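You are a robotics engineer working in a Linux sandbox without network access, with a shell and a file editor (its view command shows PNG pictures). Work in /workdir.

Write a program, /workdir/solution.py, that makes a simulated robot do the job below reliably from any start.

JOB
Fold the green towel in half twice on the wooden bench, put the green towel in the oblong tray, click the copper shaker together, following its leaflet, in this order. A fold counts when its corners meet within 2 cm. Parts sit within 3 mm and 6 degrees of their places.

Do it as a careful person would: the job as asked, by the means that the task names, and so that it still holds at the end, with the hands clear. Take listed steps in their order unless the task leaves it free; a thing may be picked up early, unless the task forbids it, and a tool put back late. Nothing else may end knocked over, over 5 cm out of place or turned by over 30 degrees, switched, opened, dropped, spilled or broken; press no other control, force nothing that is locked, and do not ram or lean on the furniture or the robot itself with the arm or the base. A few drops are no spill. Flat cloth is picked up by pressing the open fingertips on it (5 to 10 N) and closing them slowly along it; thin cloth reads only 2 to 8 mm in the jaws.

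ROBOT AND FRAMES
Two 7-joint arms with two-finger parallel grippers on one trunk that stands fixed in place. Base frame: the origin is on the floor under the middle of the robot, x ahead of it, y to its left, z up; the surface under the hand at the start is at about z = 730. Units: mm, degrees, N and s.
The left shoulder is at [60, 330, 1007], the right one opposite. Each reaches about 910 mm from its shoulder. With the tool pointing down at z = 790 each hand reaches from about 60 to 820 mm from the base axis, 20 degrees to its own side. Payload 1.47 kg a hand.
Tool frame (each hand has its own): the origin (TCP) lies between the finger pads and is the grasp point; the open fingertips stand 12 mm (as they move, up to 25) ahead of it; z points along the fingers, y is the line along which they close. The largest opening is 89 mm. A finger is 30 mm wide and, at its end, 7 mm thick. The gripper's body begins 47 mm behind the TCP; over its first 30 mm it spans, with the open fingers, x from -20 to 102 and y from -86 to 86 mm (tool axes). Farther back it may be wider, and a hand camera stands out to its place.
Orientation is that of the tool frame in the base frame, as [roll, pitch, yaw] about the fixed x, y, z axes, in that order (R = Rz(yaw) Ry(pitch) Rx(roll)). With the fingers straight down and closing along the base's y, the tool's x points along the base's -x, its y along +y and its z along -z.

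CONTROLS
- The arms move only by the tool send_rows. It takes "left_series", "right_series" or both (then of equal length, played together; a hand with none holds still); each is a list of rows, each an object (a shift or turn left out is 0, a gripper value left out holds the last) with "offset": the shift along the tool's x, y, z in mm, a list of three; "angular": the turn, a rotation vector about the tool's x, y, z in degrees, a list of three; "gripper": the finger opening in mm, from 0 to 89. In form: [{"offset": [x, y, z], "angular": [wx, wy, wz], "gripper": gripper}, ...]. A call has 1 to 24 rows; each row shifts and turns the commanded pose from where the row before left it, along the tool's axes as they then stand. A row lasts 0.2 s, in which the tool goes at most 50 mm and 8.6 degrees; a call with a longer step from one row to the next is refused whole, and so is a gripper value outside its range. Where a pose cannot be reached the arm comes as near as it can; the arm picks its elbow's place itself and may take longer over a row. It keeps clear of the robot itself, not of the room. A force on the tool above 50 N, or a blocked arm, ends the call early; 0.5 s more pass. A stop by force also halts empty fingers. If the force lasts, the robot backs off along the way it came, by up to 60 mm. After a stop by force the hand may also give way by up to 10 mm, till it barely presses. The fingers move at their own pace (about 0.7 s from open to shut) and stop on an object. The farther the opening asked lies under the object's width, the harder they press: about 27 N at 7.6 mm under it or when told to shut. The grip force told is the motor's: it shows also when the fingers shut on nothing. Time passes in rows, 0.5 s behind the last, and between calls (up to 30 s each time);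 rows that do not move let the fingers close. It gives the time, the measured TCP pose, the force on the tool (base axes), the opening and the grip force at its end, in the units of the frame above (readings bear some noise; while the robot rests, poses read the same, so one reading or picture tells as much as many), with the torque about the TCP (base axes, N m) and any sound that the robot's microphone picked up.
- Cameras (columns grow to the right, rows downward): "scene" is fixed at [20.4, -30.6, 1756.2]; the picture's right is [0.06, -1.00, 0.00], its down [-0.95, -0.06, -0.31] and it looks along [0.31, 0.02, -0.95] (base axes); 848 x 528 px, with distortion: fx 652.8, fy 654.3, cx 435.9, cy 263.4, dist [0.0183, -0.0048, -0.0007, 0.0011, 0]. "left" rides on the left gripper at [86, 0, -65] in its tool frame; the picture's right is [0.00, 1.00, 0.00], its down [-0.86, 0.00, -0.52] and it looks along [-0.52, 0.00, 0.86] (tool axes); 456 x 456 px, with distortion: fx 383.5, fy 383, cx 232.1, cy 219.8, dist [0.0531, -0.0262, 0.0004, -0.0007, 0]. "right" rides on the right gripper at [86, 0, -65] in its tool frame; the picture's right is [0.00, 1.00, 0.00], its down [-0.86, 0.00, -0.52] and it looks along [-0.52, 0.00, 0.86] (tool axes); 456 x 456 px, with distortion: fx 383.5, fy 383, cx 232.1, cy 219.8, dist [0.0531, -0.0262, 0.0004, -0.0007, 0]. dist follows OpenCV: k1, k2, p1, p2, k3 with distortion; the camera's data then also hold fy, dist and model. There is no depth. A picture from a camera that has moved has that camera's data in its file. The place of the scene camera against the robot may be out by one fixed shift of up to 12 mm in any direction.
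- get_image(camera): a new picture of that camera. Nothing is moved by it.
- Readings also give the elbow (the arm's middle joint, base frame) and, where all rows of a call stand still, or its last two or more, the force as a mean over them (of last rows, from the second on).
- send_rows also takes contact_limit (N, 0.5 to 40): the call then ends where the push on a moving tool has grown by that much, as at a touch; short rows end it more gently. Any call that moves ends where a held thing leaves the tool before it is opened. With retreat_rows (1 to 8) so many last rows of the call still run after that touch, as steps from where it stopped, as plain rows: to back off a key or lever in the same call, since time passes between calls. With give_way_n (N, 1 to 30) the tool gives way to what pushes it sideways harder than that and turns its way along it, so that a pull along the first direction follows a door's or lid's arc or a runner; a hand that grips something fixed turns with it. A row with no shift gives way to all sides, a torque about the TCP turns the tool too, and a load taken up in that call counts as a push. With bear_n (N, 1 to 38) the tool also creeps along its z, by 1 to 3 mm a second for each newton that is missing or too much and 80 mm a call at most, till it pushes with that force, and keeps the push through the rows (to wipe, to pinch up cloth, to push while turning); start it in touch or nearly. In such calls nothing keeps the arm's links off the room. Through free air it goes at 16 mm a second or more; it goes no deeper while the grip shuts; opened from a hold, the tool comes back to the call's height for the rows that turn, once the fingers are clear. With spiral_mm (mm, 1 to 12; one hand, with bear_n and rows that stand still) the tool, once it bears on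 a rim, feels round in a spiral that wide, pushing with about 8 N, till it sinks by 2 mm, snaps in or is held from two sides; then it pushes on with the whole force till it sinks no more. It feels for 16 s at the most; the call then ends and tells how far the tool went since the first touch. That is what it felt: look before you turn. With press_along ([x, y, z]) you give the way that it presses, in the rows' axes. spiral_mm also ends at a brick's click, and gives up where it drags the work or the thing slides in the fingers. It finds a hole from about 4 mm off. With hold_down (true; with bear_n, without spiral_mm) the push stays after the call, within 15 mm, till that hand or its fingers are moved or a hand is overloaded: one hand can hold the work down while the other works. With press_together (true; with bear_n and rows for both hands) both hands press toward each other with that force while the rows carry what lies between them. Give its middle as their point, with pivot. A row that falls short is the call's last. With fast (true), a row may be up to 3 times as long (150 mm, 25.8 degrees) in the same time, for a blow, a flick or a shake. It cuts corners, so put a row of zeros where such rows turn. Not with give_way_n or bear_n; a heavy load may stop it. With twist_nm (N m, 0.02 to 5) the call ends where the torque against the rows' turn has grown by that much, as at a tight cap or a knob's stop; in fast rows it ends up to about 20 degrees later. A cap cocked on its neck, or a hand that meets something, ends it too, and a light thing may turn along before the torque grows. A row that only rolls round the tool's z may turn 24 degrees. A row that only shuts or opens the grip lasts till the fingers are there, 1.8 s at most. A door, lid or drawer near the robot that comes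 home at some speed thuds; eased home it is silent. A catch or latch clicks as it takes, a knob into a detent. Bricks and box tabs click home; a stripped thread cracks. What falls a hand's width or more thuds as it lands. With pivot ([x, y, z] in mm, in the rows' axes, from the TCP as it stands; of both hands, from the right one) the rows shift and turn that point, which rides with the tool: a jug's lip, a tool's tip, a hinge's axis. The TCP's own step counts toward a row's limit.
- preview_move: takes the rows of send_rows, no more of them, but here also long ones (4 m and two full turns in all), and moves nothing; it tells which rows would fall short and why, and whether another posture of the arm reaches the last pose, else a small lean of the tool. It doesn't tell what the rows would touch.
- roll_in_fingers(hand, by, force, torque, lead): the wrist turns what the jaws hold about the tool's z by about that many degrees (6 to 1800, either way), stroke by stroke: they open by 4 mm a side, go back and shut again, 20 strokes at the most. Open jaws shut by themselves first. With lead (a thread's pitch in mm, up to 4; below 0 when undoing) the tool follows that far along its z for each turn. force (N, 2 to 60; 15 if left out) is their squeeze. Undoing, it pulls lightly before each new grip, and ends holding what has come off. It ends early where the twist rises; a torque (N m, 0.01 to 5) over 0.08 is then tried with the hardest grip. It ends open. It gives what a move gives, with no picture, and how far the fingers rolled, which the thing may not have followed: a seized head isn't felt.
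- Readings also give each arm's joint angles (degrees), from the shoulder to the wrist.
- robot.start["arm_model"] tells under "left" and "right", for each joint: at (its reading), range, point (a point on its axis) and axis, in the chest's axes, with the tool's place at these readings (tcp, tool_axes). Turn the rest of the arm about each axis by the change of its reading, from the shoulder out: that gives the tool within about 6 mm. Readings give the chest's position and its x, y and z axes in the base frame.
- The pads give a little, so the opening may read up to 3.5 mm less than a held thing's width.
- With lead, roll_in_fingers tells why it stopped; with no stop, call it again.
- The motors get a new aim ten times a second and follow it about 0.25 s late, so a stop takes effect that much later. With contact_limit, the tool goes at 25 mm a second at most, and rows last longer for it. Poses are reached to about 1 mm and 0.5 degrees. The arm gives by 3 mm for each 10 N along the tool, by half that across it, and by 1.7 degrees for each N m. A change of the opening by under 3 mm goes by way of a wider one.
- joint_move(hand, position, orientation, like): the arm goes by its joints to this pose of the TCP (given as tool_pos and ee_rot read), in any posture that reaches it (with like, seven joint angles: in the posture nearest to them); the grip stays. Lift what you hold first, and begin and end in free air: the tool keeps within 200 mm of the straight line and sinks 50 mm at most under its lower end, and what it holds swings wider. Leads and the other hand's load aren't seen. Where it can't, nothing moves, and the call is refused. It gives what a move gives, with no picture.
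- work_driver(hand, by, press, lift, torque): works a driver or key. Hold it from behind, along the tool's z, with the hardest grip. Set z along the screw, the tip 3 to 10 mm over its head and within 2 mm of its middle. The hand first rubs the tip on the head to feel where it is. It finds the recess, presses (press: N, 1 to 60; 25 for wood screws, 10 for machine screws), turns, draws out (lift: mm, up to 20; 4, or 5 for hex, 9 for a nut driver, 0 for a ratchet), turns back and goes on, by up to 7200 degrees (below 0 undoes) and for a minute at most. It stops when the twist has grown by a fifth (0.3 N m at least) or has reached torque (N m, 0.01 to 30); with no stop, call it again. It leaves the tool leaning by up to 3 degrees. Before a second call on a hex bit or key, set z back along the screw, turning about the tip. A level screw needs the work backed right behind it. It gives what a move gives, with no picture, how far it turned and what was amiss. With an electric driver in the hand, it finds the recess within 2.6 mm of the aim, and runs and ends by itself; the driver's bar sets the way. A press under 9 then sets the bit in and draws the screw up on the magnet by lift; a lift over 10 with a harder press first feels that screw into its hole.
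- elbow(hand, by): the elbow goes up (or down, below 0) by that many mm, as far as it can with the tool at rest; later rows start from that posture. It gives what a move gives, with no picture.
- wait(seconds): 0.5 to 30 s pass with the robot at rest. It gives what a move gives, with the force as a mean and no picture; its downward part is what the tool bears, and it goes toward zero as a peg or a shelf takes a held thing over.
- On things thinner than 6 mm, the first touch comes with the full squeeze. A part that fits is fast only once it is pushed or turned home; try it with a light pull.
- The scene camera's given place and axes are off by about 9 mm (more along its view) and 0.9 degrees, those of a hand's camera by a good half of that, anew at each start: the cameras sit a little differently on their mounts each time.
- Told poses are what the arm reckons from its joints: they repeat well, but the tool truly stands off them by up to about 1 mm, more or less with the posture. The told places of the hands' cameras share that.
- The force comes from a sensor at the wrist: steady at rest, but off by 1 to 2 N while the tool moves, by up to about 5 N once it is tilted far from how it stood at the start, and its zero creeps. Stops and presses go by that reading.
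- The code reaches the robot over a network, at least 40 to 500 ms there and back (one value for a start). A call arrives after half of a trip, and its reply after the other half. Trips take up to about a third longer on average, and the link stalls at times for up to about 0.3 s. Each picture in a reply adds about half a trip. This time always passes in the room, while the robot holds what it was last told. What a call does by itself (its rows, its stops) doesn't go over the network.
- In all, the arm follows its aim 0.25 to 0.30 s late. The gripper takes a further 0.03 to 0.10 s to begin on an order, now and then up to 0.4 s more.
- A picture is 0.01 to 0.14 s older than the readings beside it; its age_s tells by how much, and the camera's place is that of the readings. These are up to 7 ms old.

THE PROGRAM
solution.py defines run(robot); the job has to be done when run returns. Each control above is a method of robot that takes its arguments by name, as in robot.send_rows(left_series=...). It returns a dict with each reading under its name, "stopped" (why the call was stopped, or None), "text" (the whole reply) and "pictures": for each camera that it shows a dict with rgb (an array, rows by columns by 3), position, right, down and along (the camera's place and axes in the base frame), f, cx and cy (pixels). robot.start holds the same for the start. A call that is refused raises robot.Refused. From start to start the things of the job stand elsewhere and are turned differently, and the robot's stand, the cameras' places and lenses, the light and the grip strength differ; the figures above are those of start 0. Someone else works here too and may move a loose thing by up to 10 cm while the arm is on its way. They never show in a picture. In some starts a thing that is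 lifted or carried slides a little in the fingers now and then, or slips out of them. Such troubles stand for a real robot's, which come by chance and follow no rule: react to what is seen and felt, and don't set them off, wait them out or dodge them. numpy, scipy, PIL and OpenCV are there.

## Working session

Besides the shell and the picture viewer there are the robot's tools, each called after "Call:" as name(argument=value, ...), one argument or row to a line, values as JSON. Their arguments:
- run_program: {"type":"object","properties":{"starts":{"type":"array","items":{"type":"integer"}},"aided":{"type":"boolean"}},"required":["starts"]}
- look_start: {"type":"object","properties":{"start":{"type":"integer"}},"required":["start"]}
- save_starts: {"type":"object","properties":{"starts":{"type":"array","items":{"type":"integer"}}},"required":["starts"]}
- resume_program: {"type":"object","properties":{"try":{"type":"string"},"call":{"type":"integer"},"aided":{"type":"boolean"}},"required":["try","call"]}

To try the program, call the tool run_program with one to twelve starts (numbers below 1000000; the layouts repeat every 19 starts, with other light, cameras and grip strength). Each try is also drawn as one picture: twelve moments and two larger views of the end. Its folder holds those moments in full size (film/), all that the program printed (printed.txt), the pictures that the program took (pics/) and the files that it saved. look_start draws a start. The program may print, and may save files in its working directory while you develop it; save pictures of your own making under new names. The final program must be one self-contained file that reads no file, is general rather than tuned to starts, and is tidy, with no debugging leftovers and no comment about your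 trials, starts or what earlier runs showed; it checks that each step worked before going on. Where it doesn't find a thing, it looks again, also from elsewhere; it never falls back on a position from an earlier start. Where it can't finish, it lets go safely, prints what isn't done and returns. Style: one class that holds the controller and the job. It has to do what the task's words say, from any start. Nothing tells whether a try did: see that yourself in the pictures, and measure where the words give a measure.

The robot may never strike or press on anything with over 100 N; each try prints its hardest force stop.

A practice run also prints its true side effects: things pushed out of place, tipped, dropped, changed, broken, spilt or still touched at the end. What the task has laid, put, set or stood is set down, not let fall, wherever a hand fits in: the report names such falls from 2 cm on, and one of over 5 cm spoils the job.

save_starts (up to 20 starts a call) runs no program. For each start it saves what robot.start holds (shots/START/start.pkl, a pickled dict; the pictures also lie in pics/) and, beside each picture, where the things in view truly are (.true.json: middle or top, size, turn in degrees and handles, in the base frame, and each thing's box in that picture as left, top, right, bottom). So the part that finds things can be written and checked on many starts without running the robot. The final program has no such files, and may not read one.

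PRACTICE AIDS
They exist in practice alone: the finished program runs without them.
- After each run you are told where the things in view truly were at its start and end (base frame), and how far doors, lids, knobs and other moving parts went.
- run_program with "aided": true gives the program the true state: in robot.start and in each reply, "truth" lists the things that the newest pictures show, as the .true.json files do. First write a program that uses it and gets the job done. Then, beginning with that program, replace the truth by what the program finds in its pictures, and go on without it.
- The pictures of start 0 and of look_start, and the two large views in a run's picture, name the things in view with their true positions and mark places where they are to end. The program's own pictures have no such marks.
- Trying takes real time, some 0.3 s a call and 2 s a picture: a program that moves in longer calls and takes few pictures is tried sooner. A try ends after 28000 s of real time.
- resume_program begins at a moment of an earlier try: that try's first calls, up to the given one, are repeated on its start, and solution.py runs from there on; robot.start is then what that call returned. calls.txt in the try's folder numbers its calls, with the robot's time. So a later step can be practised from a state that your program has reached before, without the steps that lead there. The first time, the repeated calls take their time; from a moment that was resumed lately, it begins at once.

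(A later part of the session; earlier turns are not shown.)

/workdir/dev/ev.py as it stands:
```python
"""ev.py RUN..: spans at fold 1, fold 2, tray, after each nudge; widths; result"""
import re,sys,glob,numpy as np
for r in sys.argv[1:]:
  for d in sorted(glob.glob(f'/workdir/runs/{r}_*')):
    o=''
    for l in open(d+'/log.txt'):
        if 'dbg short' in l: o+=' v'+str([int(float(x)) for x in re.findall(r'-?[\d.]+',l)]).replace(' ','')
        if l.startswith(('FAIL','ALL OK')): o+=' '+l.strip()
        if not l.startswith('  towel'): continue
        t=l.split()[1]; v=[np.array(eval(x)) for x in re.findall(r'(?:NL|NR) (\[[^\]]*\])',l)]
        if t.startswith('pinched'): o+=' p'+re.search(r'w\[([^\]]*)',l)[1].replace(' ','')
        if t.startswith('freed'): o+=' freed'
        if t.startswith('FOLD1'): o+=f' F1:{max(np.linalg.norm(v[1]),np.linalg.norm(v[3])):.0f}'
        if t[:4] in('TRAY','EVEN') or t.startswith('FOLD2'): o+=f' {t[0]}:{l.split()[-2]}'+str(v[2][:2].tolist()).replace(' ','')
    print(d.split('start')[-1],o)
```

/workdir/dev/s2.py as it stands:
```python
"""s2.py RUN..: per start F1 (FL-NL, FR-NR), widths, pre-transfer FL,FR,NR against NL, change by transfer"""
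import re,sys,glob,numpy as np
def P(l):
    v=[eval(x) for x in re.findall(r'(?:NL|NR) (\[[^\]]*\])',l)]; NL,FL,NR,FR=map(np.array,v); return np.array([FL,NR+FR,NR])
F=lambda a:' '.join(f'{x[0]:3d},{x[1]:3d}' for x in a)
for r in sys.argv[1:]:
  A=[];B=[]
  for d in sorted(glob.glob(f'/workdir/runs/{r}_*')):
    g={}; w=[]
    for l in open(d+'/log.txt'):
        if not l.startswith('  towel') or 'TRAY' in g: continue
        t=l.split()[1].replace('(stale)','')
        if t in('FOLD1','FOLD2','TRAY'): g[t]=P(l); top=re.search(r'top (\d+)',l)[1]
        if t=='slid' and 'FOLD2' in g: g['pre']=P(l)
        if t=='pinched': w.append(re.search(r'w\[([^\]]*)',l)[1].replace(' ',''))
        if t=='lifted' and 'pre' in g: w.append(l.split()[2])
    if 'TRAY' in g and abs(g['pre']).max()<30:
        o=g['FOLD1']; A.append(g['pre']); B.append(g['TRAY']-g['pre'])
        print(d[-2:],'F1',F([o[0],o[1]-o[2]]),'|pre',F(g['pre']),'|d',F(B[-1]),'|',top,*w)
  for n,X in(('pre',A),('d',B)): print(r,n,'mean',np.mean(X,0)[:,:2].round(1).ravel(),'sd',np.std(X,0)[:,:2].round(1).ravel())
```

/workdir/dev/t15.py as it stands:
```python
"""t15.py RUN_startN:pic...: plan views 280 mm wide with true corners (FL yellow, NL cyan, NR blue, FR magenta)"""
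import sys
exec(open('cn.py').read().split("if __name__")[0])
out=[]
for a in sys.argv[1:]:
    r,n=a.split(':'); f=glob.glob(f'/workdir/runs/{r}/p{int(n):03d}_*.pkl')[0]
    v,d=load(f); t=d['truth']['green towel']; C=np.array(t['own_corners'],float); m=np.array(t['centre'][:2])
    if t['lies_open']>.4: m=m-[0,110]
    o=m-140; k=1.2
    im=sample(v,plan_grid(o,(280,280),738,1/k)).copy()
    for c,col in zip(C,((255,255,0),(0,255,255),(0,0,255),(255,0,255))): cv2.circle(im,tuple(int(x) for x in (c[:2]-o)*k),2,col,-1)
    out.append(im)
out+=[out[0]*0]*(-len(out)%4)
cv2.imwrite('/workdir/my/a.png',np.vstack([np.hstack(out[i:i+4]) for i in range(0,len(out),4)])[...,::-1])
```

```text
truly, at the start (base frame, mm): green towel middle [517.0, 37.0, 731.0], its own corners [[670.0, 255.0, 731.0], [370.0, 252.0, 731.0], [370.0, -171.0, 731.0], [670.0, -168.0, 732.0]], 100% lying open; wooden bench top [599.0, -251.0, 730.0], turned 90.0 degrees; shaker boot middle [503.0, -258.0, 739.0], turned 57.0 degrees; shaker tin middle [540.0, -371.0, 774.0], turned 102.0 degrees; strainer middle [405.0, -259.0, 737.0], turned -152.0 degrees; shaker dome middle [603.0, -280.0, 751.0], turned 75.0 degrees; shaker cap middle [369.0, -358.0, 739.0], turned -136.0 degrees; blue box inner wall middle [478.0, -451.0, 731.0], turned to 0.0 degrees (shut 90.0, open 0.0); blue box wall top middle [478.0, -478.0, 731.0], turned to -0.0 degrees (shut 90.0, open 0.0); blue box front wall middle [478.0, -505.0, 731.0], turned to -0.0 degrees (shut 90.0, open 0.0); oblong tray middle [504.0, 363.0, 740.0], turned -89.0 degrees; blue box right front ear middle [363.0, -504.0, 731.0], turned to -0.0 degrees (shut 90.0, open 0.0); brandy middle [662.0, -429.0, 739.0], turned -90.0 degrees; blue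 box left front ear middle [594.0, -504.0, 731.0], turned to -0.0 degrees (shut 90.0, open 0.0); shaker leaflet middle [783.0, -135.0, 863.0], turned -86.0 degrees; curacao middle [662.0, -534.0, 739.0], turned -90.0 degrees
truly, at the end (base frame, mm): green towel middle [511.0, 367.0, 743.0], its own corners [[417.0, 297.0, 736.0], [426.0, 298.0, 735.0], [426.0, 298.0, 743.0], [417.0, 295.0, 738.0]], 21% lying open; wooden bench top [599.0, -251.0, 730.0], turned 90.0 degrees; tray top [506.0, 374.0, 734.0], turned -92.0 degrees; shaker boot middle [503.0, -258.0, 739.0], turned 57.0 degrees; shaker tin middle [540.0, -371.0, 774.0], turned 102.0 degrees; strainer middle [405.0, -259.0, 737.0], turned -152.0 degrees; shaker dome middle [603.0, -280.0, 751.0], turned 75.0 degrees; shaker cap middle [369.0, -358.0, 739.0], turned -136.0 degrees; blue box right front ear middle [363.0, -504.0, 731.0], turned to -0.0 degrees (shut 90.0, open 0.0); ring handle middle [455.0, 580.0, 760.0], turned 90.0 degrees; blue box right side middle [363.0, -616.0, 731.0], turned to 0.0 degrees (shut 90.0, open 0.0); blue box wall top middle [478.0, -478.0, 731.0], turned to -0.0 degrees (shut 90.0, open 0.0); blue box inner wall middle [478.0, -451.0, 731.0], turned to 0.0 degrees (shut 90.0, open 0.0); blue box front wall middle [478.0, -505.0, 731.0], turned to -0.0 degrees (shut 90.0, open 0.0); oblong tray middle [506.0, 374.0, 740.0], turned -92.0 degrees; blue box middle [478.0, -616.0, 731.0], turned -180.0 degrees
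truly, parts that move: blue box inner wall turns from 90 (shut) to 0 (open) degrees: 0 at the start, 0 to 0 on the way, 0 at the end; blue box wall top turns from 90 (shut) to 0 (open) degrees: -0 at the start, -0 to -0 on the way, -0 at the end; blue box front wall turns from 90 (shut) to 0 (open) degrees: -0 at the start, -0 to -0 on the way, -0 at the end; blue box right front ear turns from 90 (shut) to 0 (open) degrees: -0 at the start, -0 to -0 on the way, -0 at the end; blue box left front ear turns from 90 (shut) to 0 (open) degrees: -0 at the start, -0 to -0 on the way, -0 at the end; blue box right side turns from 90 (shut) to 0 (open) degrees: 0 at the start, 0 to 0 on the way, 0 at the end; blue box right back ear turns from 90 (shut) to 0 (open) degrees: 0 at the start, 0 to 0 on the way, 0 at the end

start 63: the program ran to its end; ended at 255 s after 125 calls; force stops 0; side effects: none; picture: runs/090_start63/film.png
truly, at the start (base frame, mm): green towel middle [421.0, 38.0, 731.0], its own corners [[579.0, 252.0, 731.0], [279.0, 256.0, 731.0], [270.0, -167.0, 731.0], [569.0, -170.0, 732.0]], 100% lying open; wooden bench top [499.0, -251.0, 730.0], turned 90.0 degrees; tray top [390.0, 373.0, 734.0], turned -92.0 degrees; shaker boot middle [387.0, -353.0, 739.0], turned 180.0 degrees; shaker tin middle [287.0, -370.0, 774.0], turned 55.0 degrees; strainer middle [227.0, -257.0, 737.0], turned 58.0 degrees; shaker dome middle [480.0, -324.0, 751.0], turned -130.0 degrees; shaker cap middle [328.0, -254.0, 739.0], turned 73.0 degrees; shaker leaflet middle [678.0, -150.0, 863.0], turned -91.0 degrees; blue box inner wall middle [378.0, -451.0, 731.0], turned to 0.0 degrees (shut 90.0, open 0.0); blue box wall top middle [378.0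, -478.0, 731.0], turned to -0.0 degrees (shut 90.0, open 0.0); blue box front wall middle [378.0, -505.0, 731.0], turned to -0.0 degrees (shut 90.0, open 0.0); blue box right front ear middle [263.0, -504.0, 731.0], turned to -0.0 degrees (shut 90.0, open 0.0); blue box left front ear middle [494.0, -504.0, 731.0], turned to -0.0 degrees (shut 90.0, open 0.0); blue box middle [378.0, -616.0, 731.0], turned -180.0 degrees; brandy middle [562.0, -430.0, 739.0], turned -90.0 degrees
truly, at the end (base frame, mm): green towel middle [393.0, 373.0, 742.0], its own corners [[299.0, 296.0, 737.0], [302.0, 303.0, 735.0], [313.0, 293.0, 743.0], [307.0, 289.0, 739.0]], 23% lying open; wooden bench top [499.0, -251.0, 730.0], turned 90.0 degrees; tray top [390.0, 373.0, 734.0], turned -92.0 degrees; shaker boot middle [387.0, -353.0, 739.0], turned 180.0 degrees; shaker tin middle [287.0, -370.0, 774.0], turned 55.0 degrees; strainer middle [227.0, -257.0, 737.0], turned 58.0 degrees; shaker dome middle [480.0, -324.0, 751.0], turned -130.0 degrees; shaker cap middle [328.0, -254.0, 739.0], turned 73.0 degrees; ring handle middle [355.0, 580.0, 760.0], turned 90.0 degrees; blue box right front ear middle [263.0, -504.0, 731.0], turned to -0.0 degrees (shut 90.0, open 0.0); blue box wall top middle [378.0, -478.0, 731.0], turned to -0.0 degrees (shut 90.0, open 0.0); blue box inner wall middle [378.0, -451.0, 731.0], turned to 0.0 degrees (shut 90.0, open 0.0); blue box front wall middle [378.0, -505.0, 731.0], turned to -0.0 degrees (shut 90.0, open 0.0); oblong tray middle [390.0, 373.0, 740.0], turned -92.0 degrees; green shot cup middle [440.0, 580.0, 758.0], turned 90.0 degrees; blue box right side middle [263.0, -616.0, 731.0], turned to 0.0 degrees (shut 90.0, open 0.0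)
truly, parts that move: blue box inner wall turns from 90 (shut) to 0 (open) degrees: 0 at the start, 0 to 0 on the way, 0 at the end; blue box wall top turns from 90 (shut) to 0 (open) degrees: -0 at the start, -0 to -0 on the way, -0 at the end; blue box front wall turns from 90 (shut) to 0 (open) degrees: -0 at the start, -0 to -0 on the way, -0 at the end; blue box right front ear turns from 90 (shut) to 0 (open) degrees: -0 at the start, -0 to -0 on the way, -0 at the end; blue box left front ear turns from 90 (shut) to 0 (open) degrees: -0 at the start, -0 to -0 on the way, -0 at the end; blue box right side turns from 90 (shut) to 0 (open) degrees: 0 at the start, 0 to 0 on the way, 0 at the end; blue box left side turns from 90 (shut) to 0 (open) degrees: 0 at the start, 0 to 0 on the way, 0 at the end

start 64: the program ran to its end; ended at 244 s after 114 calls; force stops 0; side effects: none; picture: runs/090_start64/film.png
truly, at the start (base frame, mm): green towel middle [520.0, 128.0, 731.0], its own corners [[692.0, 332.0, 731.0], [393.0, 355.0, 731.0], [356.0, -66.0, 731.0], [654.0, -89.0, 732.0]], 100% lying open; wooden bench top [599.0, -151.0, 730.0], turned 90.0 degrees; tray top [474.0, 460.0, 734.0], turned -91.0 degrees; shaker boot middle [495.0, -143.0, 739.0], turned -98.0 degrees; shaker tin middle [571.0, -295.0, 774.0], turned -179.0 degrees; strainer middle [394.0, -156.0, 737.0], turned -144.0 degrees; shaker dome middle [632.0, -202.0, 751.0], turned 68.0 degrees; shaker cap middle [486.0, -279.0, 739.0], turned -117.0 degrees; oblong tray middle [474.0, 460.0, 740.0], turned -91.0 degrees; blue box inner wall middle [478.0, -351.0, 731.0], turned to 0.0 degrees (shut 90.0, open 0.0); blue box wall top middle [478.0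, -378.0, 731.0], turned to -0.0 degrees (shut 90.0, open 0.0); blue box right front ear middle [363.0, -404.0, 731.0], turned to -0.0 degrees (shut 90.0, open 0.0); blue box front wall middle [478.0, -405.0, 731.0], turned to -0.0 degrees (shut 90.0, open 0.0); blue box left front ear middle [594.0, -404.0, 731.0], turned to -0.0 degrees (shut 90.0, open 0.0); shaker leaflet middle [802.0, -70.0, 863.0], turned -90.0 degrees; blue box right side middle [363.0, -516.0, 731.0], turned to 0.0 degrees (shut 90.0, open 0.0)
truly, at the end (base frame, mm): green towel middle [471.0, 461.0, 744.0], its own corners [[379.0, 400.0, 737.0], [385.0, 400.0, 735.0], [390.0, 397.0, 743.0], [380.0, 391.0, 738.0]], 21% lying open; wooden bench top [599.0, -151.0, 730.0], turned 90.0 degrees; tray top [474.0, 460.0, 734.0], turned -91.0 degrees; shaker boot middle [495.0, -143.0, 739.0], turned -98.0 degrees; shaker tin middle [571.0, -295.0, 774.0], turned -179.0 degrees; strainer middle [394.0, -156.0, 737.0], turned -144.0 degrees; shaker dome middle [632.0, -202.0, 751.0], turned 68.0 degrees; shaker cap middle [486.0, -279.0, 739.0], turned -117.0 degrees; blue box right side middle [363.0, -516.0, 731.0], turned to 0.0 degrees (shut 90.0, open 0.0); blue box right front ear middle [363.0, -404.0, 731.0], turned to -0.0 degrees (shut 90.0, open 0.0); blue box right back ear middle [363.0, -626.0, 731.0], turned to 0.0 degrees (shut 90.0, open 0.0); oblong tray middle [474.0, 460.0, 740.0], turned -91.0 degrees; blue box middle [478.0, -516.0, 731.0], turned -180.0 degrees; blue box front wall middle [478.0, -405.0, 731.0], turned to -0.0 degrees (shut 90.0, open 0.0); blue box wall top middle [478.0, -378.0, 731.0], turned to -0.0 degrees (shut 90.0, open 0.0); blue box inner wall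 middle [478.0, -351.0, 731.0], turned to 0.0 degrees (shut 90.0, open 0.0)
truly, parts that move: blue box inner wall turns from 90 (shut) to 0 (open) degrees: 0 at the start, 0 to 0 on the way, 0 at the end; blue box wall top turns from 90 (shut) to 0 (open) degrees: -0 at the start, -0 to -0 on the way, -0 at the end; blue box right front ear turns from 90 (shut) to 0 (open) degrees: -0 at the start, -0 to -0 on the way, -0 at the end; blue box front wall turns from 90 (shut) to 0 (open) degrees: -0 at the start, -0 to -0 on the way, -0 at the end; blue box left front ear turns from 90 (shut) to 0 (open) degrees: -0 at the start, -0 to -0 on the way, -0 at the end; blue box right side turns from 90 (shut) to 0 (open) degrees: 0 at the start, 0 to 0 on the way, 0 at the end; blue box back wall turns from 90 (shut) to 0 (open) degrees: -0 at the start, -0 to -0 on the way, -0 at the end; blue box left side turns from 90 (shut) to 0 (open) degrees: 0 at the start, 0 to 0 on the way, 0 at the end

start 65: the program ran to its end; ended at 268 s after 115 calls; force stops 0; side effects: none; picture: runs/090_start65/film.png
truly, at the start (base frame, mm): green towel middle [605.0, -71.0, 731.0], its own corners [[763.0, 144.0, 731.0], [462.0, 147.0, 731.0], [454.0, -276.0, 731.0], [754.0, -279.0, 732.0]], 100% lying open; wooden bench top [699.0, -351.0, 730.0], turned 90.0 degrees; shaker boot middle [582.0, -407.0, 739.0], turned -4.0 degrees; shaker tin middle [494.0, -433.0, 774.0], turned 82.0 degrees; strainer middle [498.0, -350.0, 737.0], turned -172.0 degrees; shaker dome middle [674.0, -408.0, 751.0], turned 83.0 degrees; shaker cap middle [574.0, -481.0, 739.0], turned -71.0 degrees; blue box right front ear middle [462.0, -604.0, 731.0], turned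 to -0.0 degrees (shut 90.0, open 0.0); blue box inner wall middle [578.0, -551.0, 731.0], turned to 0.0 degrees (shut 90.0, open 0.0); blue box wall top middle [578.0, -578.0, 731.0], turned to -0.0 degrees (shut 90.0, open 0.0); blue box front wall middle [578.0, -606.0, 731.0], turned to -0.0 degrees (shut 90.0, open 0.0); blue box right side middle [462.0, -716.0, 731.0], turned to 0.0 degrees (shut 90.0, open 0.0); blue box middle [578.0, -716.0, 731.0], turned 180.0 degrees
truly, at the end (base frame, mm): green towel middle [583.0, 285.0, 745.0], its own corners [[502.0, 217.0, 736.0], [505.0, 214.0, 735.0], [496.0, 220.0, 741.0], [487.0, 214.0, 735.0]], 21% lying open; wooden bench top [699.0, -351.0, 730.0], turned 90.0 degrees; tray top [582.0, 280.0, 734.0], turned -90.0 degrees; shaker boot middle [582.0, -407.0, 739.0], turned -4.0 degrees; shaker tin middle [494.0, -433.0, 774.0], turned 82.0 degrees; strainer middle [498.0, -350.0, 737.0], turned -172.0 degrees; shaker dome middle [674.0, -408.0, 751.0], turned 83.0 degrees; shaker cap middle [574.0, -481.0, 739.0], turned -71.0 degrees; blue box right front ear middle [462.0, -604.0, 731.0], turned to -0.0 degrees (shut 90.0, open 0.0); ring handle middle [555.0, 480.0, 760.0], turned 90.0 degrees; cover ring middle [555.0, 555.0, 736.0], turned 90.0 degrees; blue box inner wall middle [578.0, -551.0, 731.0], turned to 0.0 degrees (shut 90.0, open 0.0); foot collar middle [555.0, 630.0, 745.0], turned 90.0 degrees; blue box right side middle [462.0, -716.0, 731.0], turned to 0.0 degrees (shut 90.0, open 0.0); blue box wall top middle [578.0, -578.0, 731.0], turned to -0.0 degrees (shut 90.0, open 0.0); blue box front wall middle [578.0, -606.0, 731.0], turned to -0.0 degrees (shut 90.0, open 0.0)
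truly, parts that move: blue box right front ear turns from 90 (shut) to 0 (open) degrees: -0 at the start, -0 to -0 on the way, -0 at the end; blue box inner wall turns from 90 (shut) to 0 (open) degrees: 0 at the start, 0 to 0 on the way, 0 at the end; blue box wall top turns from 90 (shut) to 0 (open) degrees: -0 at the start, -0 to -0 on the way, -0 at the end; blue box front wall turns from 90 (shut) to 0 (open) degrees: -0 at the start, -0 to -0 on the way, -0 at the end; blue box right side turns from 90 (shut) to 0 (open) degrees: 0 at the start, 0 to 0 on the way, 0 at the end; blue box left front ear turns from 90 (shut) to 0 (open) degrees: -0 at the start, -0 to -0 on the way, -0 at the end

start 67: the program ran to its end; ended at 199 s after 96 calls; force stops 0; side effects: none; picture: runs/090_start67/film.png
truly, at the start (base frame, mm): green towel middle [451.0, 96.0, 731.0], its own corners [[603.0, 313.0, 731.0], [307.0, 310.0, 734.0], [302.0, -111.0, 731.0], [602.0, -110.0, 732.0]], 100% lying open; wooden bench top [549.0, -201.0, 730.0], turned 90.0 degrees; tray top [432.0, 408.0, 734.0], turned -91.0 degrees; shaker boot middle [479.0, -192.0, 739.0], turned -111.0 degrees; shaker tin middle [436.0, -315.0, 774.0], turned -77.0 degrees; strainer middle [346.0, -190.0, 737.0], turned 67.0 degrees; shaker dome middle [568.0, -259.0, 751.0], turned -180.0 degrees; shaker cap middle [281.0, -282.0, 739.0], turned -101.0 degrees; blue box inner wall middle [428.0, -401.0, 731.0], turned to 0.0 degrees (shut 90.0, open 0.0); blue box wall top middle [428.0, -428.0, 731.0], turned to -0.0 degrees (shut 90.0, open 0.0); blue box front wall middle [428.0, -455.0, 731.0], turned to -0.0 degrees (shut 90.0, open 0.0); blue box right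 front ear middle [313.0, -454.0, 731.0], turned to -0.0 degrees (shut 90.0, open 0.0); blue box left front ear middle [544.0, -454.0, 731.0], turned to -0.0 degrees (shut 90.0, open 0.0); brandy middle [612.0, -380.0, 739.0], turned -90.0 degrees; curacao middle [612.0, -485.0, 739.0], turned -90.0 degrees; blue box middle [428.0, -566.0, 731.0], turned -180.0 degrees
truly, at the end (base frame, mm): green towel middle [369.0, 101.0, 733.0], its own corners [[275.0, 308.0, 734.0], [292.0, 307.0, 731.0], [321.0, -112.0, 731.0], [318.0, -99.0, 747.0]], 51% lying open; wooden bench top [549.0, -201.0, 730.0], turned 90.0 degrees; tray top [433.0, 431.0, 734.0], turned -92.0 degrees; shaker boot middle [479.0, -192.0, 739.0], turned -111.0 degrees; shaker tin middle [436.0, -315.0, 774.0], turned -77.0 degrees; strainer middle [346.0, -190.0, 737.0], turned 67.0 degrees; shaker dome middle [568.0, -259.0, 751.0], turned -180.0 degrees; shaker cap middle [281.0, -282.0, 739.0], turned -101.0 degrees; blue box right front ear middle [313.0, -454.0, 731.0], turned to -0.0 degrees (shut 90.0, open 0.0); blue box right side middle [313.0, -566.0, 731.0], turned to 0.0 degrees (shut 90.0, open 0.0); blue box front wall middle [428.0, -455.0, 731.0], turned to -0.0 degrees (shut 90.0, open 0.0); oblong tray middle [433.0, 431.0, 740.0], turned -92.0 degrees; blue box wall top middle [428.0, -428.0, 731.0], turned to -0.0 degrees (shut 90.0, open 0.0); blue box inner wall middle [428.0, -401.0, 731.0], turned to 0.0 degrees (shut 90.0, open 0.0); ring handle middle [405.0, 630.0, 760.0], turned 90.0 degrees; blue box middle [428.0, -566.0, 731.0], turned -180.0 degrees
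truly, parts that move: blue box inner wall turns from 90 (shut) to 0 (open) degrees: 0 at the start, 0 to 0 on the way, 0 at the end; blue box wall top turns from 90 (shut) to 0 (open) degrees: -0 at the start, -0 to -0 on the way, -0 at the end; blue box front wall turns from 90 (shut) to 0 (open) degrees: -0 at the start, -0 to -0 on the way, -0 at the end; blue box right front ear turns from 90 (shut) to 0 (open) degrees: -0 at the start, -0 to -0 on the way, -0 at the end; blue box left front ear turns from 90 (shut) to 0 (open) degrees: -0 at the start, -0 to -0 on the way, -0 at the end; blue box right side turns from 90 (shut) to 0 (open) degrees: 0 at the start, 0 to 0 on the way, 0 at the end; blue box right back ear turns from 90 (shut) to 0 (open) degrees: 0 at the start, 0 to 0 on the way, 0 at the end; blue box back wall turns from 90 (shut) to 0 (open) degrees: -0 at the start, -0 to -0 on the way, -0 at the end

start 68: the program ran to its end; ended at 200 s after 100 calls; force stops 0; side effects: none; picture: runs/090_start68/film.png
truly, at the start (base frame, mm): green towel middle [455.0, 79.0, 731.0], its own corners [[613.0, 294.0, 731.0], [312.0, 297.0, 731.0], [304.0, -126.0, 731.0], [604.0, -129.0, 732.0]], 100% lying open; wooden bench top [549.0, -201.0, 730.0], turned 90.0 degrees; shaker boot middle [399.0, -235.0, 739.0], turned 20.0 degrees; shaker tin middle [576.0, -190.0, 774.0], turned -179.0 degrees; strainer middle [301.0, -185.0, 737.0], turned -153.0 degrees; shaker dome middle [519.0, -306.0, 751.0], turned 52.0 degrees; shaker cap middle [339.0, -308.0, 739.0], turned 168.0 degrees; blue box inner wall middle [428.0, -401.0, 731.0], turned to 0.0 degrees (shut 90.0, open 0.0); shaker leaflet middle [750.0, -113.0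, 863.0], turned -90.0 degrees; blue box wall top middle [428.0, -428.0, 731.0], turned to -0.0 degrees (shut 90.0, open 0.0); oblong tray middle [468.0, 415.0, 740.0], turned -89.0 degrees; blue box front wall middle [428.0, -455.0, 731.0], turned to -0.0 degrees (shut 90.0, open 0.0); brandy middle [612.0, -380.0, 739.0], turned -90.0 degrees; blue box right front ear middle [313.0, -454.0, 731.0], turned to -0.0 degrees (shut 90.0, open 0.0); blue box left front ear middle [544.0, -454.0, 731.0], turned to -0.0 degrees (shut 90.0, open 0.0); curacao middle [612.0, -485.0, 739.0], turned -90.0 degrees
truly, at the end (base frame, mm): green towel middle [466.0, 412.0, 743.0], its own corners [[376.0, 339.0, 737.0], [379.0, 341.0, 735.0], [379.0, 346.0, 743.0], [380.0, 332.0, 737.0]], 23% lying open; wooden bench top [549.0, -201.0, 730.0], turned 90.0 degrees; tray top [468.0, 415.0, 734.0], turned -89.0 degrees; shaker boot middle [399.0, -235.0, 739.0], turned 20.0 degrees; shaker tin middle [576.0, -190.0, 774.0], turned -179.0 degrees; strainer middle [301.0, -185.0, 737.0], turned -153.0 degrees; shaker dome middle [519.0, -306.0, 751.0], turned 52.0 degrees; shaker cap middle [339.0, -308.0, 739.0], turned 168.0 degrees; blue box right front ear middle [313.0, -454.0, 731.0], turned to -0.0 degrees (shut 90.0, open 0.0); blue box right side middle [313.0, -566.0, 731.0], turned to 0.0 degrees (shut 90.0, open 0.0); blue box front wall middle [428.0, -455.0, 731.0], turned to -0.0 degrees (shut 90.0, open 0.0); blue box wall top middle [428.0, -428.0, 731.0], turned to -0.0 degrees (shut 90.0, open 0.0); blue box inner wall middle [428.0, -401.0, 731.0], turned to 0.0 degrees (shut 90.0, open 0.0); ring handle middle [405.0, 630.0, 760.0], turned 90.0 degrees; blue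 box middle [428.0, -566.0, 731.0], turned -180.0 degrees; oblong tray middle [468.0, 415.0, 740.0], turned -89.0 degrees
truly, parts that move: blue box inner wall turns from 90 (shut) to 0 (open) degrees: 0 at the start, 0 to 0 on the way, 0 at the end; blue box wall top turns from 90 (shut) to 0 (open) degrees: -0 at the start, -0 to -0 on the way, -0 at the end; blue box front wall turns from 90 (shut) to 0 (open) degrees: -0 at the start, -0 to -0 on the way, -0 at the end; blue box right front ear turns from 90 (shut) to 0 (open) degrees: -0 at the start, -0 to -0 on the way, -0 at the end; blue box left front ear turns from 90 (shut) to 0 (open) degrees: -0 at the start, -0 to -0 on the way, -0 at the end; blue box right side turns from 90 (shut) to 0 (open) degrees: 0 at the start, 0 to 0 on the way, 0 at the end; blue box right back ear turns from 90 (shut) to 0 (open) degrees: 0 at the start, 0 to 0 on the way, 0 at the end; blue box back wall turns from 90 (shut) to 0 (open) degrees: -0 at the start, -0 to -0 on the way, -0 at the end

start 69: the program ran to its end; ended at 354 s after 179 calls; force stops 0; side effects: none; picture: runs/090_start69/film.png
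truly, at the start (base frame, mm): green towel middle [628.0, -33.0, 731.0], its own corners [[782.0, 183.0, 731.0], [483.0, 182.0, 731.0], [481.0, -240.0, 731.0], [780.0, -237.0, 737.0]], 100% lying open; wooden bench top [699.0, -301.0, 730.0], turned 90.0 degrees; tray top [627.0, 312.0, 734.0], turned -92.0 degrees; shaker boot middle [593.0, -330.0, 739.0], turned -48.0 degrees; shaker tin middle [471.0, -272.0, 774.0], turned -22.0 degrees; strainer middle [492.0, -374.0, 737.0], turned 16.0 degrees; shaker dome middle [708.0, -354.0, 751.0], turned 151.0 degrees; shaker cap middle [629.0, -421.0, 739.0], turned -102.0 degrees; blue box right front ear middle [463.0, -554.0, 731.0], turned to -0.0 degrees (shut 90.0, open 0.0); blue box inner wall middle [578.0, -501.0, 731.0], turned to 0.0 degrees (shut 90.0, open 0.0); blue box wall top middle [578.0, -528.0, 731.0], turned to -0.0 degrees (shut 90.0, open 0.0); oblong tray middle [627.0, 312.0, 740.0], turned -92.0 degrees; blue box front wall middle [578.0, -555.0, 731.0], turned to -0.0 degrees (shut 90.0, open 0.0); blue box right side middle [463.0, -666.0, 731.0], turned to 0.0 degrees (shut 90.0, open 0.0)
truly, at the end (base frame, mm): green towel middle [639.0, 348.0, 749.0], its own corners [[597.0, 142.0, 734.0], [602.0, 145.0, 746.0], [562.0, 497.0, 731.0], [538.0, 473.0, 738.0]], 29% lying open; wooden bench top [699.0, -301.0, 730.0], turned 90.0 degrees; tray top [659.0, 376.0, 734.0], turned -75.0 degrees; shaker boot middle [593.0, -330.0, 739.0], turned -48.0 degrees; shaker tin middle [471.0, -272.0, 774.0], turned -22.0 degrees; strainer middle [492.0, -374.0, 737.0], turned 16.0 degrees; shaker dome middle [708.0, -354.0, 751.0], turned 151.0 degrees; shaker cap middle [629.0, -421.0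, 739.0], turned -102.0 degrees; blue box right front ear middle [463.0, -554.0, 731.0], turned to -0.0 degrees (shut 90.0, open 0.0); ring handle middle [555.0, 530.0, 760.0], turned 90.0 degrees; blue box right side middle [463.0, -666.0, 731.0], turned to 0.0 degrees (shut 90.0, open 0.0); blue box inner wall middle [578.0, -501.0, 731.0], turned to 0.0 degrees (shut 90.0, open 0.0); cover ring middle [555.0, 605.0, 736.0], turned 90.0 degrees; blue box wall top middle [578.0, -528.0, 731.0], turned to -0.0 degrees (shut 90.0, open 0.0); blue box front wall middle [578.0, -555.0, 731.0], turned to -0.0 degrees (shut 90.0, open 0.0)
truly, parts that move: blue box right front ear turns from 90 (shut) to 0 (open) degrees: -0 at the start, -0 to -0 on the way, -0 at the end; blue box inner wall turns from 90 (shut) to 0 (open) degrees: 0 at the start, 0 to 0 on the way, 0 at the end; blue box wall top turns from 90 (shut) to 0 (open) degrees: -0 at the start, -0 to -0 on the way, -0 at the end; blue box front wall turns from 90 (shut) to 0 (open) degrees: -0 at the start, -0 to -0 on the way, -0 at the end; blue box right side turns from 90 (shut) to 0 (open) degrees: 0 at the start, 0 to 0 on the way, 0 at the end; blue box left front ear turns from 90 (shut) to 0 (open) degrees: -0 at the start, -0 to -0 on the way, -0 at the end

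start 70: the program ran to its end; ended at 231 s after 110 calls; force stops 0; side effects: none; picture: runs/090_start70/film.png
truly, at the start (base frame, mm): green towel middle [610.0, -12.0, 731.0], its own corners [[770.0, 201.0, 731.0], [470.0, 207.0, 731.0], [457.0, -216.0, 731.0], [757.0, -221.0, 732.0]], 100% lying open; wooden bench top [699.0, -301.0, 730.0], turned 90.0 degrees; tray top [557.0, 325.0, 734.0], turned -92.0 degrees; shaker boot middle [616.0, -306.0, 739.0], turned -133.0 degrees; shaker tin middle [642.0, -427.0, 774.0], turned -114.0 degrees; strainer middle [518.0, -367.0, 737.0], turned -82.0 degrees; shaker dome middle [738.0, -315.0, 751.0], turned 172.0 degrees; shaker cap middle [448.0, -403.0, 739.0], turned 95.0 degrees; blue box right front ear middle [462.0, -554.0, 731.0], turned to -0.0 degrees (shut 90.0, open 0.0); blue box inner wall middle [578.0, -501.0, 731.0], turned to 0.0 degrees (shut 90.0, open 0.0); blue box wall top middle [578.0, -528.0, 731.0], turned to -0.0 degrees (shut 90.0, open 0.0); blue box front wall middle [578.0, -556.0, 731.0], turned to -0.0 degrees (shut 90.0, open 0.0); oblong tray middle [557.0, 325.0, 740.0], turned -92.0 degrees; blue box right side middle [462.0, -666.0, 731.0], turned to 0.0 degrees (shut 90.0, open 0.0); blue box left front ear middle [694.0, -554.0, 731.0], turned to -0.0 degrees (shut 90.0, open 0.0); blue box middle [578.0, -666.0, 731.0], turned 180.0 degrees
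truly, at the end (base frame, mm): green towel middle [556.0, 330.0, 745.0], its own corners [[459.0, 269.0, 737.0], [462.0, 272.0, 735.0], [466.0, 268.0, 742.0], [461.0, 266.0, 737.0]], 22% lying open; wooden bench top [699.0, -301.0, 730.0], turned 90.0 degrees; tray top [557.0, 325.0, 734.0], turned -92.0 degrees; shaker boot middle [616.0, -306.0, 739.0], turned -133.0 degrees; shaker tin middle [642.0, -427.0, 774.0], turned -114.0 degrees; strainer middle [518.0, -367.0, 737.0], turned -82.0 degrees; shaker dome middle [738.0, -315.0, 751.0], turned 172.0 degrees; shaker cap middle [448.0, -403.0, 739.0], turned 95.0 degrees; blue box right front ear middle [462.0, -554.0, 731.0], turned to -0.0 degrees (shut 90.0, open 0.0); ring handle middle [555.0, 530.0, 760.0], turned 90.0 degrees; blue box right side middle [462.0, -666.0, 731.0], turned to 0.0 degrees (shut 90.0, open 0.0); blue box inner wall middle [578.0, -501.0, 731.0], turned to 0.0 degrees (shut 90.0, open 0.0); blue box wall top middle [578.0, -528.0, 731.0], turned to -0.0 degrees (shut 90.0, open 0.0); blue box front wall middle [578.0, -556.0, 731.0], turned to -0.0 degrees (shut 90.0, open 0.0); oblong tray middle [557.0, 325.0, 740.0], turned -92.0 degrees
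truly, parts that move: blue box right front ear turns from 90 (shut) to 0 (open) degrees: -0 at the start, -0 to -0 on the way, -0 at the end; blue box inner wall turns from 90 (shut) to 0 (open) degrees: 0 at the start, 0 to 0 on the way, 0 at the end; blue box wall top turns from 90 (shut) to 0 (open) degrees: -0 at the start, -0 to -0 on the way, -0 at the end; blue box front wall turns from 90 (shut) to 0 (open) degrees: -0 at the start, -0 to -0 on the way, -0 at the end; blue box right side turns from 90 (shut) to 0 (open) degrees: 0 at the start, 0 to 0 on the way, 0 at the end; blue box left front ear turns from 90 (shut) to 0 (open) degrees: -0 at the start, -0 to -0 on the way, -0 at the end

start 71: the program ran to its end; ended at 231 s after 110 calls; force stops 0; side effects: none; picture: runs/090_start71/film.png
truly, at the start (base frame, mm): green towel middle [457.0, 92.0, 731.0], its own corners [[616.0, 305.0, 731.0], [316.0, 311.0, 731.0], [305.0, -112.0, 731.0], [604.0, -117.0, 732.0]], 100% lying open; wooden bench top [549.0, -201.0, 730.0], turned 90.0 degrees; tray top [491.0, 415.0, 734.0], turned -89.0 degrees; shaker boot middle [418.0, -222.0, 739.0], turned -20.0 degrees; shaker tin middle [519.0, -294.0, 774.0], turned 166.0 degrees; strainer middle [425.0, -321.0, 737.0], turned 69.0 degrees; shaker dome middle [523.0, -195.0, 751.0], turned -98.0 degrees; shaker cap middle [303.0, -345.0, 739.0], turned -48.0 degrees; blue box inner wall middle [428.0, -401.0, 731.0], turned to 0.0 degrees (shut 90.0, open 0.0); blue box wall top middle [428.0, -428.0, 731.0], turned to -0.0 degrees (shut 90.0, open 0.0); shaker leaflet middle [721.0, -86.0, 863.0], turned -90.0 degrees; blue box right front ear middle [313.0, -454.0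, 731.0], turned to -0.0 degrees (shut 90.0, open 0.0); blue box front wall middle [428.0, -455.0, 731.0], turned to -0.0 degrees (shut 90.0, open 0.0); blue box left front ear middle [544.0, -454.0, 731.0], turned to -0.0 degrees (shut 90.0, open 0.0); brandy middle [612.0, -380.0, 739.0], turned -90.0 degrees; oblong tray middle [491.0, 415.0, 740.0], turned -89.0 degrees
truly, at the end (base frame, mm): green towel middle [494.0, 411.0, 744.0], its own corners [[396.0, 354.0, 736.0], [405.0, 352.0, 735.0], [401.0, 361.0, 743.0], [397.0, 347.0, 737.0]], 21% lying open; wooden bench top [549.0, -201.0, 730.0], turned 90.0 degrees; tray top [492.0, 421.0, 734.0], turned -91.0 degrees; shaker boot middle [418.0, -222.0, 739.0], turned -20.0 degrees; shaker tin middle [519.0, -294.0, 774.0], turned 166.0 degrees; strainer middle [425.0, -321.0, 737.0], turned 69.0 degrees; shaker dome middle [523.0, -195.0, 751.0], turned -98.0 degrees; shaker cap middle [303.0, -345.0, 739.0], turned -48.0 degrees; blue box right front ear middle [313.0, -454.0, 731.0], turned to -0.0 degrees (shut 90.0, open 0.0); blue box right side middle [313.0, -566.0, 731.0], turned to 0.0 degrees (shut 90.0, open 0.0); blue box front wall middle [428.0, -455.0, 731.0], turned to -0.0 degrees (shut 90.0, open 0.0); blue box wall top middle [428.0, -428.0, 731.0], turned to -0.0 degrees (shut 90.0, open 0.0); blue box inner wall middle [428.0, -401.0, 731.0], turned to 0.0 degrees (shut 90.0, open 0.0); ring handle middle [405.0, 630.0, 760.0], turned 90.0 degrees; blue box middle [428.0, -566.0, 731.0], turned -180.0 degrees; oblong tray middle [492.0, 421.0, 740.0], turned -91.0 degrees
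truly, parts that move: blue box inner wall turns from 90 (shut) to 0 (open) degrees: 0 at the start, 0 to 0 on the way, 0 at the end; blue box wall top turns from 90 (shut) to 0 (open) degrees: -0 at the start, -0 to -0 on the way, -0 at the end; blue box right front ear turns from 90 (shut) to 0 (open) degrees: -0 at the start, -0 to -0 on the way, -0 at the end; blue box front wall turns from 90 (shut) to 0 (open) degrees: -0 at the start, -0 to -0 on the way, -0 at the end; blue box left front ear turns from 90 (shut) to 0 (open) degrees: -0 at the start, -0 to -0 on the way, -0 at the end; blue box right side turns from 90 (shut) to 0 (open) degrees: 0 at the start, 0 to 0 on the way, 0 at the end; blue box right back ear turns from 90 (shut) to 0 (open) degrees: 0 at the start, 0 to 0 on the way, 0 at the end; blue box back wall turns from 90 (shut) to 0 (open) degrees: -0 at the start, -0 to -0 on the way, -0 at the end
```

```bash
cd /workdir/dev; python3 ev.py 090; python3 s2.py 090 | cut -c1-130
```

```text
59  p4.9,5.2 F1:9 p7.3 F:17[-12,-8] p8.8 T:17[10,-11] v[-4,-6] ALL OK
60  p3.2,3.6 F1:11 p6.8 F:10[-2,-1] p10.0 T:12[5,1] v[-6,-9] ALL OK
61  p3.1,3.1 F1:11 p6.8 F:20[-16,-4] p7.1 T:13[9,-5] v[-9,-8] ALL OK
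62  p3.0,3.0 F1:14 p6.7 F:12[1,2] p6.7 T:17[-7,13] v[0,-23] E:11[0,0] v[-6,-12] ALL OK
63  p2.9,2.9 F1:18 p8.4 F:16[-6,-3] p4.0 T:19[6,12] v[-9,-21] E:14[8,-1] v[-10,-18] E:17[11,-10] v[-13,-8] ALL OK
64  p3.2,2.8 F1:17 p8.0 F:16[-8,4] p10.8 T:13[5,-3] v[-6,-14] ALL OK
65  p2.8,2.8 F1:9 p5.9 F:18[-3,10] p10.8 T:18[-9,6] v[-9,-7] ALL OK
67  freed p2.9,3.1 F1:21 FAIL the corners of the first fold do not meet
68  p2.9,4.1 F1:10 p6.7 F:17[-10,-1] p9.9 T:15[0,5] v[-1,-15] ALL OK
69  p3.6,4.3 F1:10 p4.1 F:16[-2,3] p9.6 T:239[-55,228] p9.6 T:312[-8,309] p6.0 T:306[-51,300] p6.7 T:357[-40,352] FAIL the towel does not lie inside the tray
70  p3.6,4.4 F1:9 p6.4 F:12[-4,0] p12.8 T:9[4,-4] v[-5,-6] ALL OK
71  p4.5,2.9 F1:14 p6.1 F:12[-2,5] p10.9 T:16[-4,9] v[-3,-14] ALL OK
59 F1  -3,  1  -2,  6 |pre  -2, -4   3,-13   8,-12 |d  -2,  1   2,  2   2,  1 | 794 4.9,5.2 7.3 8.8 w5.2
60 F1  -2,  2  -5,  8 |pre  -2, -3  -5, -7   1, -2 |d  -2,  2   1,  2   4,  3 | 793 3.2,3.6 6.8 10.0 w6.8
61 F1 -10, -1  -1,  3 |pre   0, -9  -5,-17   2,-17 |d  -1,  7   4,  9   7, 12 | 773 3.1,3.1 6.8 7.1 w6.8
62 F1  -2,  5  -8, 12 |pre  -6, -2  -8, -4  -2,  1 |d  -3,  2  -2,  2  -5, 12 | 767 3.0,3.0 6.7 6.7 w4.8
63 F1  -5,  3  -8, 13 |pre  -3, -5  -2,-16   4, -6 |d  -1,  3   6, 10   2, 18 | 775 2.9,2.9 8.4 4.0 w4.0
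64 F1  -4,  1  -7, 10 |pre  -4, -7  -9,-13  -3, -9 |d  -2,  7   4,  4   8,  6 | 768 3.2,2.8 8.0 10.8 w10.4
65 F1  -6,  0  -1,  6 |pre   1, -7 -15, -8  -9, -4 |d  -4, 10  -3,  8   0, 10 | 772 2.8,2.8 5.9 10.8 w10.8
68 F1  -9, -1  -3,  5 |pre   1, -9   2,-17   2,-11 |d  -4,  7  -1,  8  -2, 16 | 772 2.9,4.1 6.7 9.9 w4.3
69 F1  -4,  1  -5,  6 |pre  -2, -4 -15, -1  -3, -2 |d -14, -4 -46,210 -52,230 | 788 3.6,4.3 4.1 9.6 w9.6
70 F1  -5,  1  -2,  5 |pre  -1, -6   0,-11   1, -5 |d  -2,  3  -1,  5   3,  1 | 780 3.6,4.4 6.4 12.8 w10.4
71 F1  -4,  5  -8, 11 |pre  -5, -4  -6,-11  -5, -2 |d  -4,  6  -2,  6   1, 11 | 769 4.5,2.9 6.1 10.9 w9.6
090 pre mean [ -2.1  -5.5  -5.5 -10.7  -0.4  -6.3] sd [2.2 2.2 5.8 5.  4.4 5.2]
090 d mean [-3.5  4.  -3.5 24.2 -2.9 29.1] sd [ 3.5  3.7 13.7 58.8 15.9 63.8]
```

```bash
cd /workdir/dev; grep -n "towel \|dbg\|PIC" ../runs/090_start69/log.txt | cut -c1-150 | sed -n 1,60p; cat lp.sh
```

```text
5:#4 PIC p001_scene find_towel<do
7:#6 PIC p002_left view_from_above<calibrate
9:#8 PIC p003_left view_from_above<calibrate
11:#10 PIC p004_left view_from_above<calibrate
13:#12 PIC p005_left view_from_above<find_tray
14:   dbg tray 0.62
18:#15 PIC p006_right view_from_above<calibrate
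20:#17 PIC p007_right view_from_above<calibrate
22:#19 PIC p008_right view_from_above<calibrate
24:#21 PIC p009_right view_from_above<find_parts
26:#23 PIC p010_right view_from_above<find_parts
28:#25 PIC p011_right view_from_above<find_parts
29:   dbg boot [ 594. -331.] 0.99
30:   dbg strainer [ 492. -373.] 1.0
31:   dbg dome [ 708. -355.] 0.97
32:   dbg cap [ 630. -421.] 0.99
33:   dbg filled 2088
34:   dbg lie tin 0:0.89 86:0.42 180:0.60
35:   dbg lie tin 0:0.92
38:#27 PIC p012_right view_from_above<survey_towel
39:   dbg pull 32.19 49.0 26.62 [-49.    -0.12]
46:  towel slid ((-49.0, -0.0), (-49.0, -0.0)) NL [434, 182, 731] FL-NL [299, 2, 0] NR-NL [-1, -423, 0] FR-NR [300, 3, 1] top 732 open 1.0 span 520 52
50:#37 PIC p013_right view_from_above<survey_towel
51:   dbg free 23.0
52:   dbg slack 2.01
53:   dbg slack 2.01
59:  towel pinched w[3.6, 4.3] NL [440, 182, 731] FL-NL [285, -11, 9] NR-NL [-2, -423, 0] FR-NR [284, 19, 7] top 745 open 0.95 span 502 502
61:  towel over NL [424, 182, 731] FL-NL [69, -3, 47] NR-NL [-1, -423, 0] FR-NR [77, 18, 50] top 789 open 0.52 span 428 426
62:#44 PIC p014_left sight_corner<first_fold
63:#45 PIC p015_right sight_corner<first_fold
65:  towel down NL [424, 182, 731] FL-NL [46, -1, 9] NR-NL [-1, -423, 0] FR-NR [53, 10, 17] top 756 open 0.52 span 425 425
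67:  towel opened NL [423, 180, 731] FL-NL [-1, 1, 12] NR-NL [10, -422, 0] FR-NR [-2, 7, 11] top 748 open 0.52 span 423 423
72:  towel FOLD1 NL [421, 179, 731] FL-NL [-4, 1, 6] NR-NL [12, -420, 0] FR-NR [-5, 6, 6] top 746 open 0.52 span 421 421
77:#56 PIC p016_left view_from_above<survey_towel
78:   dbg sides [298.   300.01 420.01] [146.01 148.49 416.1 ]
79:   dbg room [40.  5.] 40.94 -42.71
87:  towel slid ((40.0, 5.0), (40.0, 5.0)) NL [459, 184, 731] FL-NL [-3, 1, 6] NR-NL [13, -419, 0] FR-NR [-4, 5, 5] top 746 open 0.53 span 420 420
91:#67 PIC p017_left view_from_above<survey_towel
95:#71 PIC p018_right view_from_above<survey_towel
100:  towel pinched w[4.1] NL [458, 180, 731] FL-NL [-4, 2, 6] NR-NL [46, -402, 0] FR-NR [-13, 10, 30] top 761 open 0.48 span 407 407
101:#76 PIC p019_scene sight_corner<second_fold
103:  towel lifted NL [458, 180, 731] FL-NL [-4, 2, 6] NR-NL [32, -334, 59] FR-NR [-10, 18, 30] top 820 open 0.41 span 342 338
104:#78 PIC p020_scene stayed_behind<second_fold
105:   dbg rest 82.49
108:  towel down NL [457, 182, 731] FL-NL [-4, 2, 2] NR-NL [18, -55, 8] FR-NR [-7, 12, 32] top 774 open 0.26 span 61 61
110:  towel opened NL [457, 182, 731] FL-NL [-4, 1, 2] NR-NL [3, -1, 20] FR-NR [-2, 15, -13] top 761 open 0.28 span 20 15
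123:  towel FOLD2 NL [459, 181, 731] FL-NL [-4, 2, 2] NR-NL [-2, 3, 11] FR-NR [0, 12, -10] top 751 open 0.28 span 16 15
127:#97 PIC p021_left view_from_above<survey_towel
128:   dbg sides [147.   150.56 206.57] [143.14 153.47 214.01]
130:#99 PIC p022_left view_from_above<find_tray
131:   dbg tray 0.65
139:  towel slid ((82.0, -73.0)) NL [520, -41, 731] FL-NL [-2, -4, 2] NR-NL [-3, -2, 12] FR-NR [-12, 1, -11] top 751 open 0.28 span 16 15
142:#108 PIC p023_left view_from_above<survey_towel
147:  towel pinched w[9.6] NL [527, -46, 731] FL-NL [-2, -4, 2] NR-NL [-4, -2, 11] FR-NR [-12, 4, -8] top 777 open 0.22 span 16 16
149:  towel lifted w9.6 NL [527, -54, 731] FL-NL [-2, -4, 2] NR-NL [-8, 14, 6] FR-NR [-7, -11, -6] top 821 open 0.24 span 19 19
153:  towel down NL [587, 26, 747] FL-NL [-14, -8, -1] NR-NL [-54, 223, -5] FR-NR [-7, -15, -7] top 790 open 0.23 span 234 234
155:  towel opened NL [587, 27, 747] FL-NL [-16, -8, -2] NR-NL [-55, 228, -7] FR-NR [-6, -19, -5] top 788 open 0.26 span 239 239
156:  towel TRAY NL [587, 27, 747] FL-NL [-16, -8, -2] NR-NL [-55, 228, -7] FR-NR [-6, -19, -5] top 788 open 0.26 span 239 239
160:#121 PIC p024_left view_from_above<survey_towel
162:#123 PIC p025_left view_from_above<survey_towel
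#!/bin/bash
# lp.sh RUN..: plan view of each run's last left picture
cd /workdir/dev; a=""; for r in "$@"; do for d in ../runs/${r}*; do f=$(ls $d/p*_left.pkl | tail -1); n=$(basename $f | cut -c2-4); a="$a $(basename $d):$((10#$n))"; done; done; python3 t15.py $a
```

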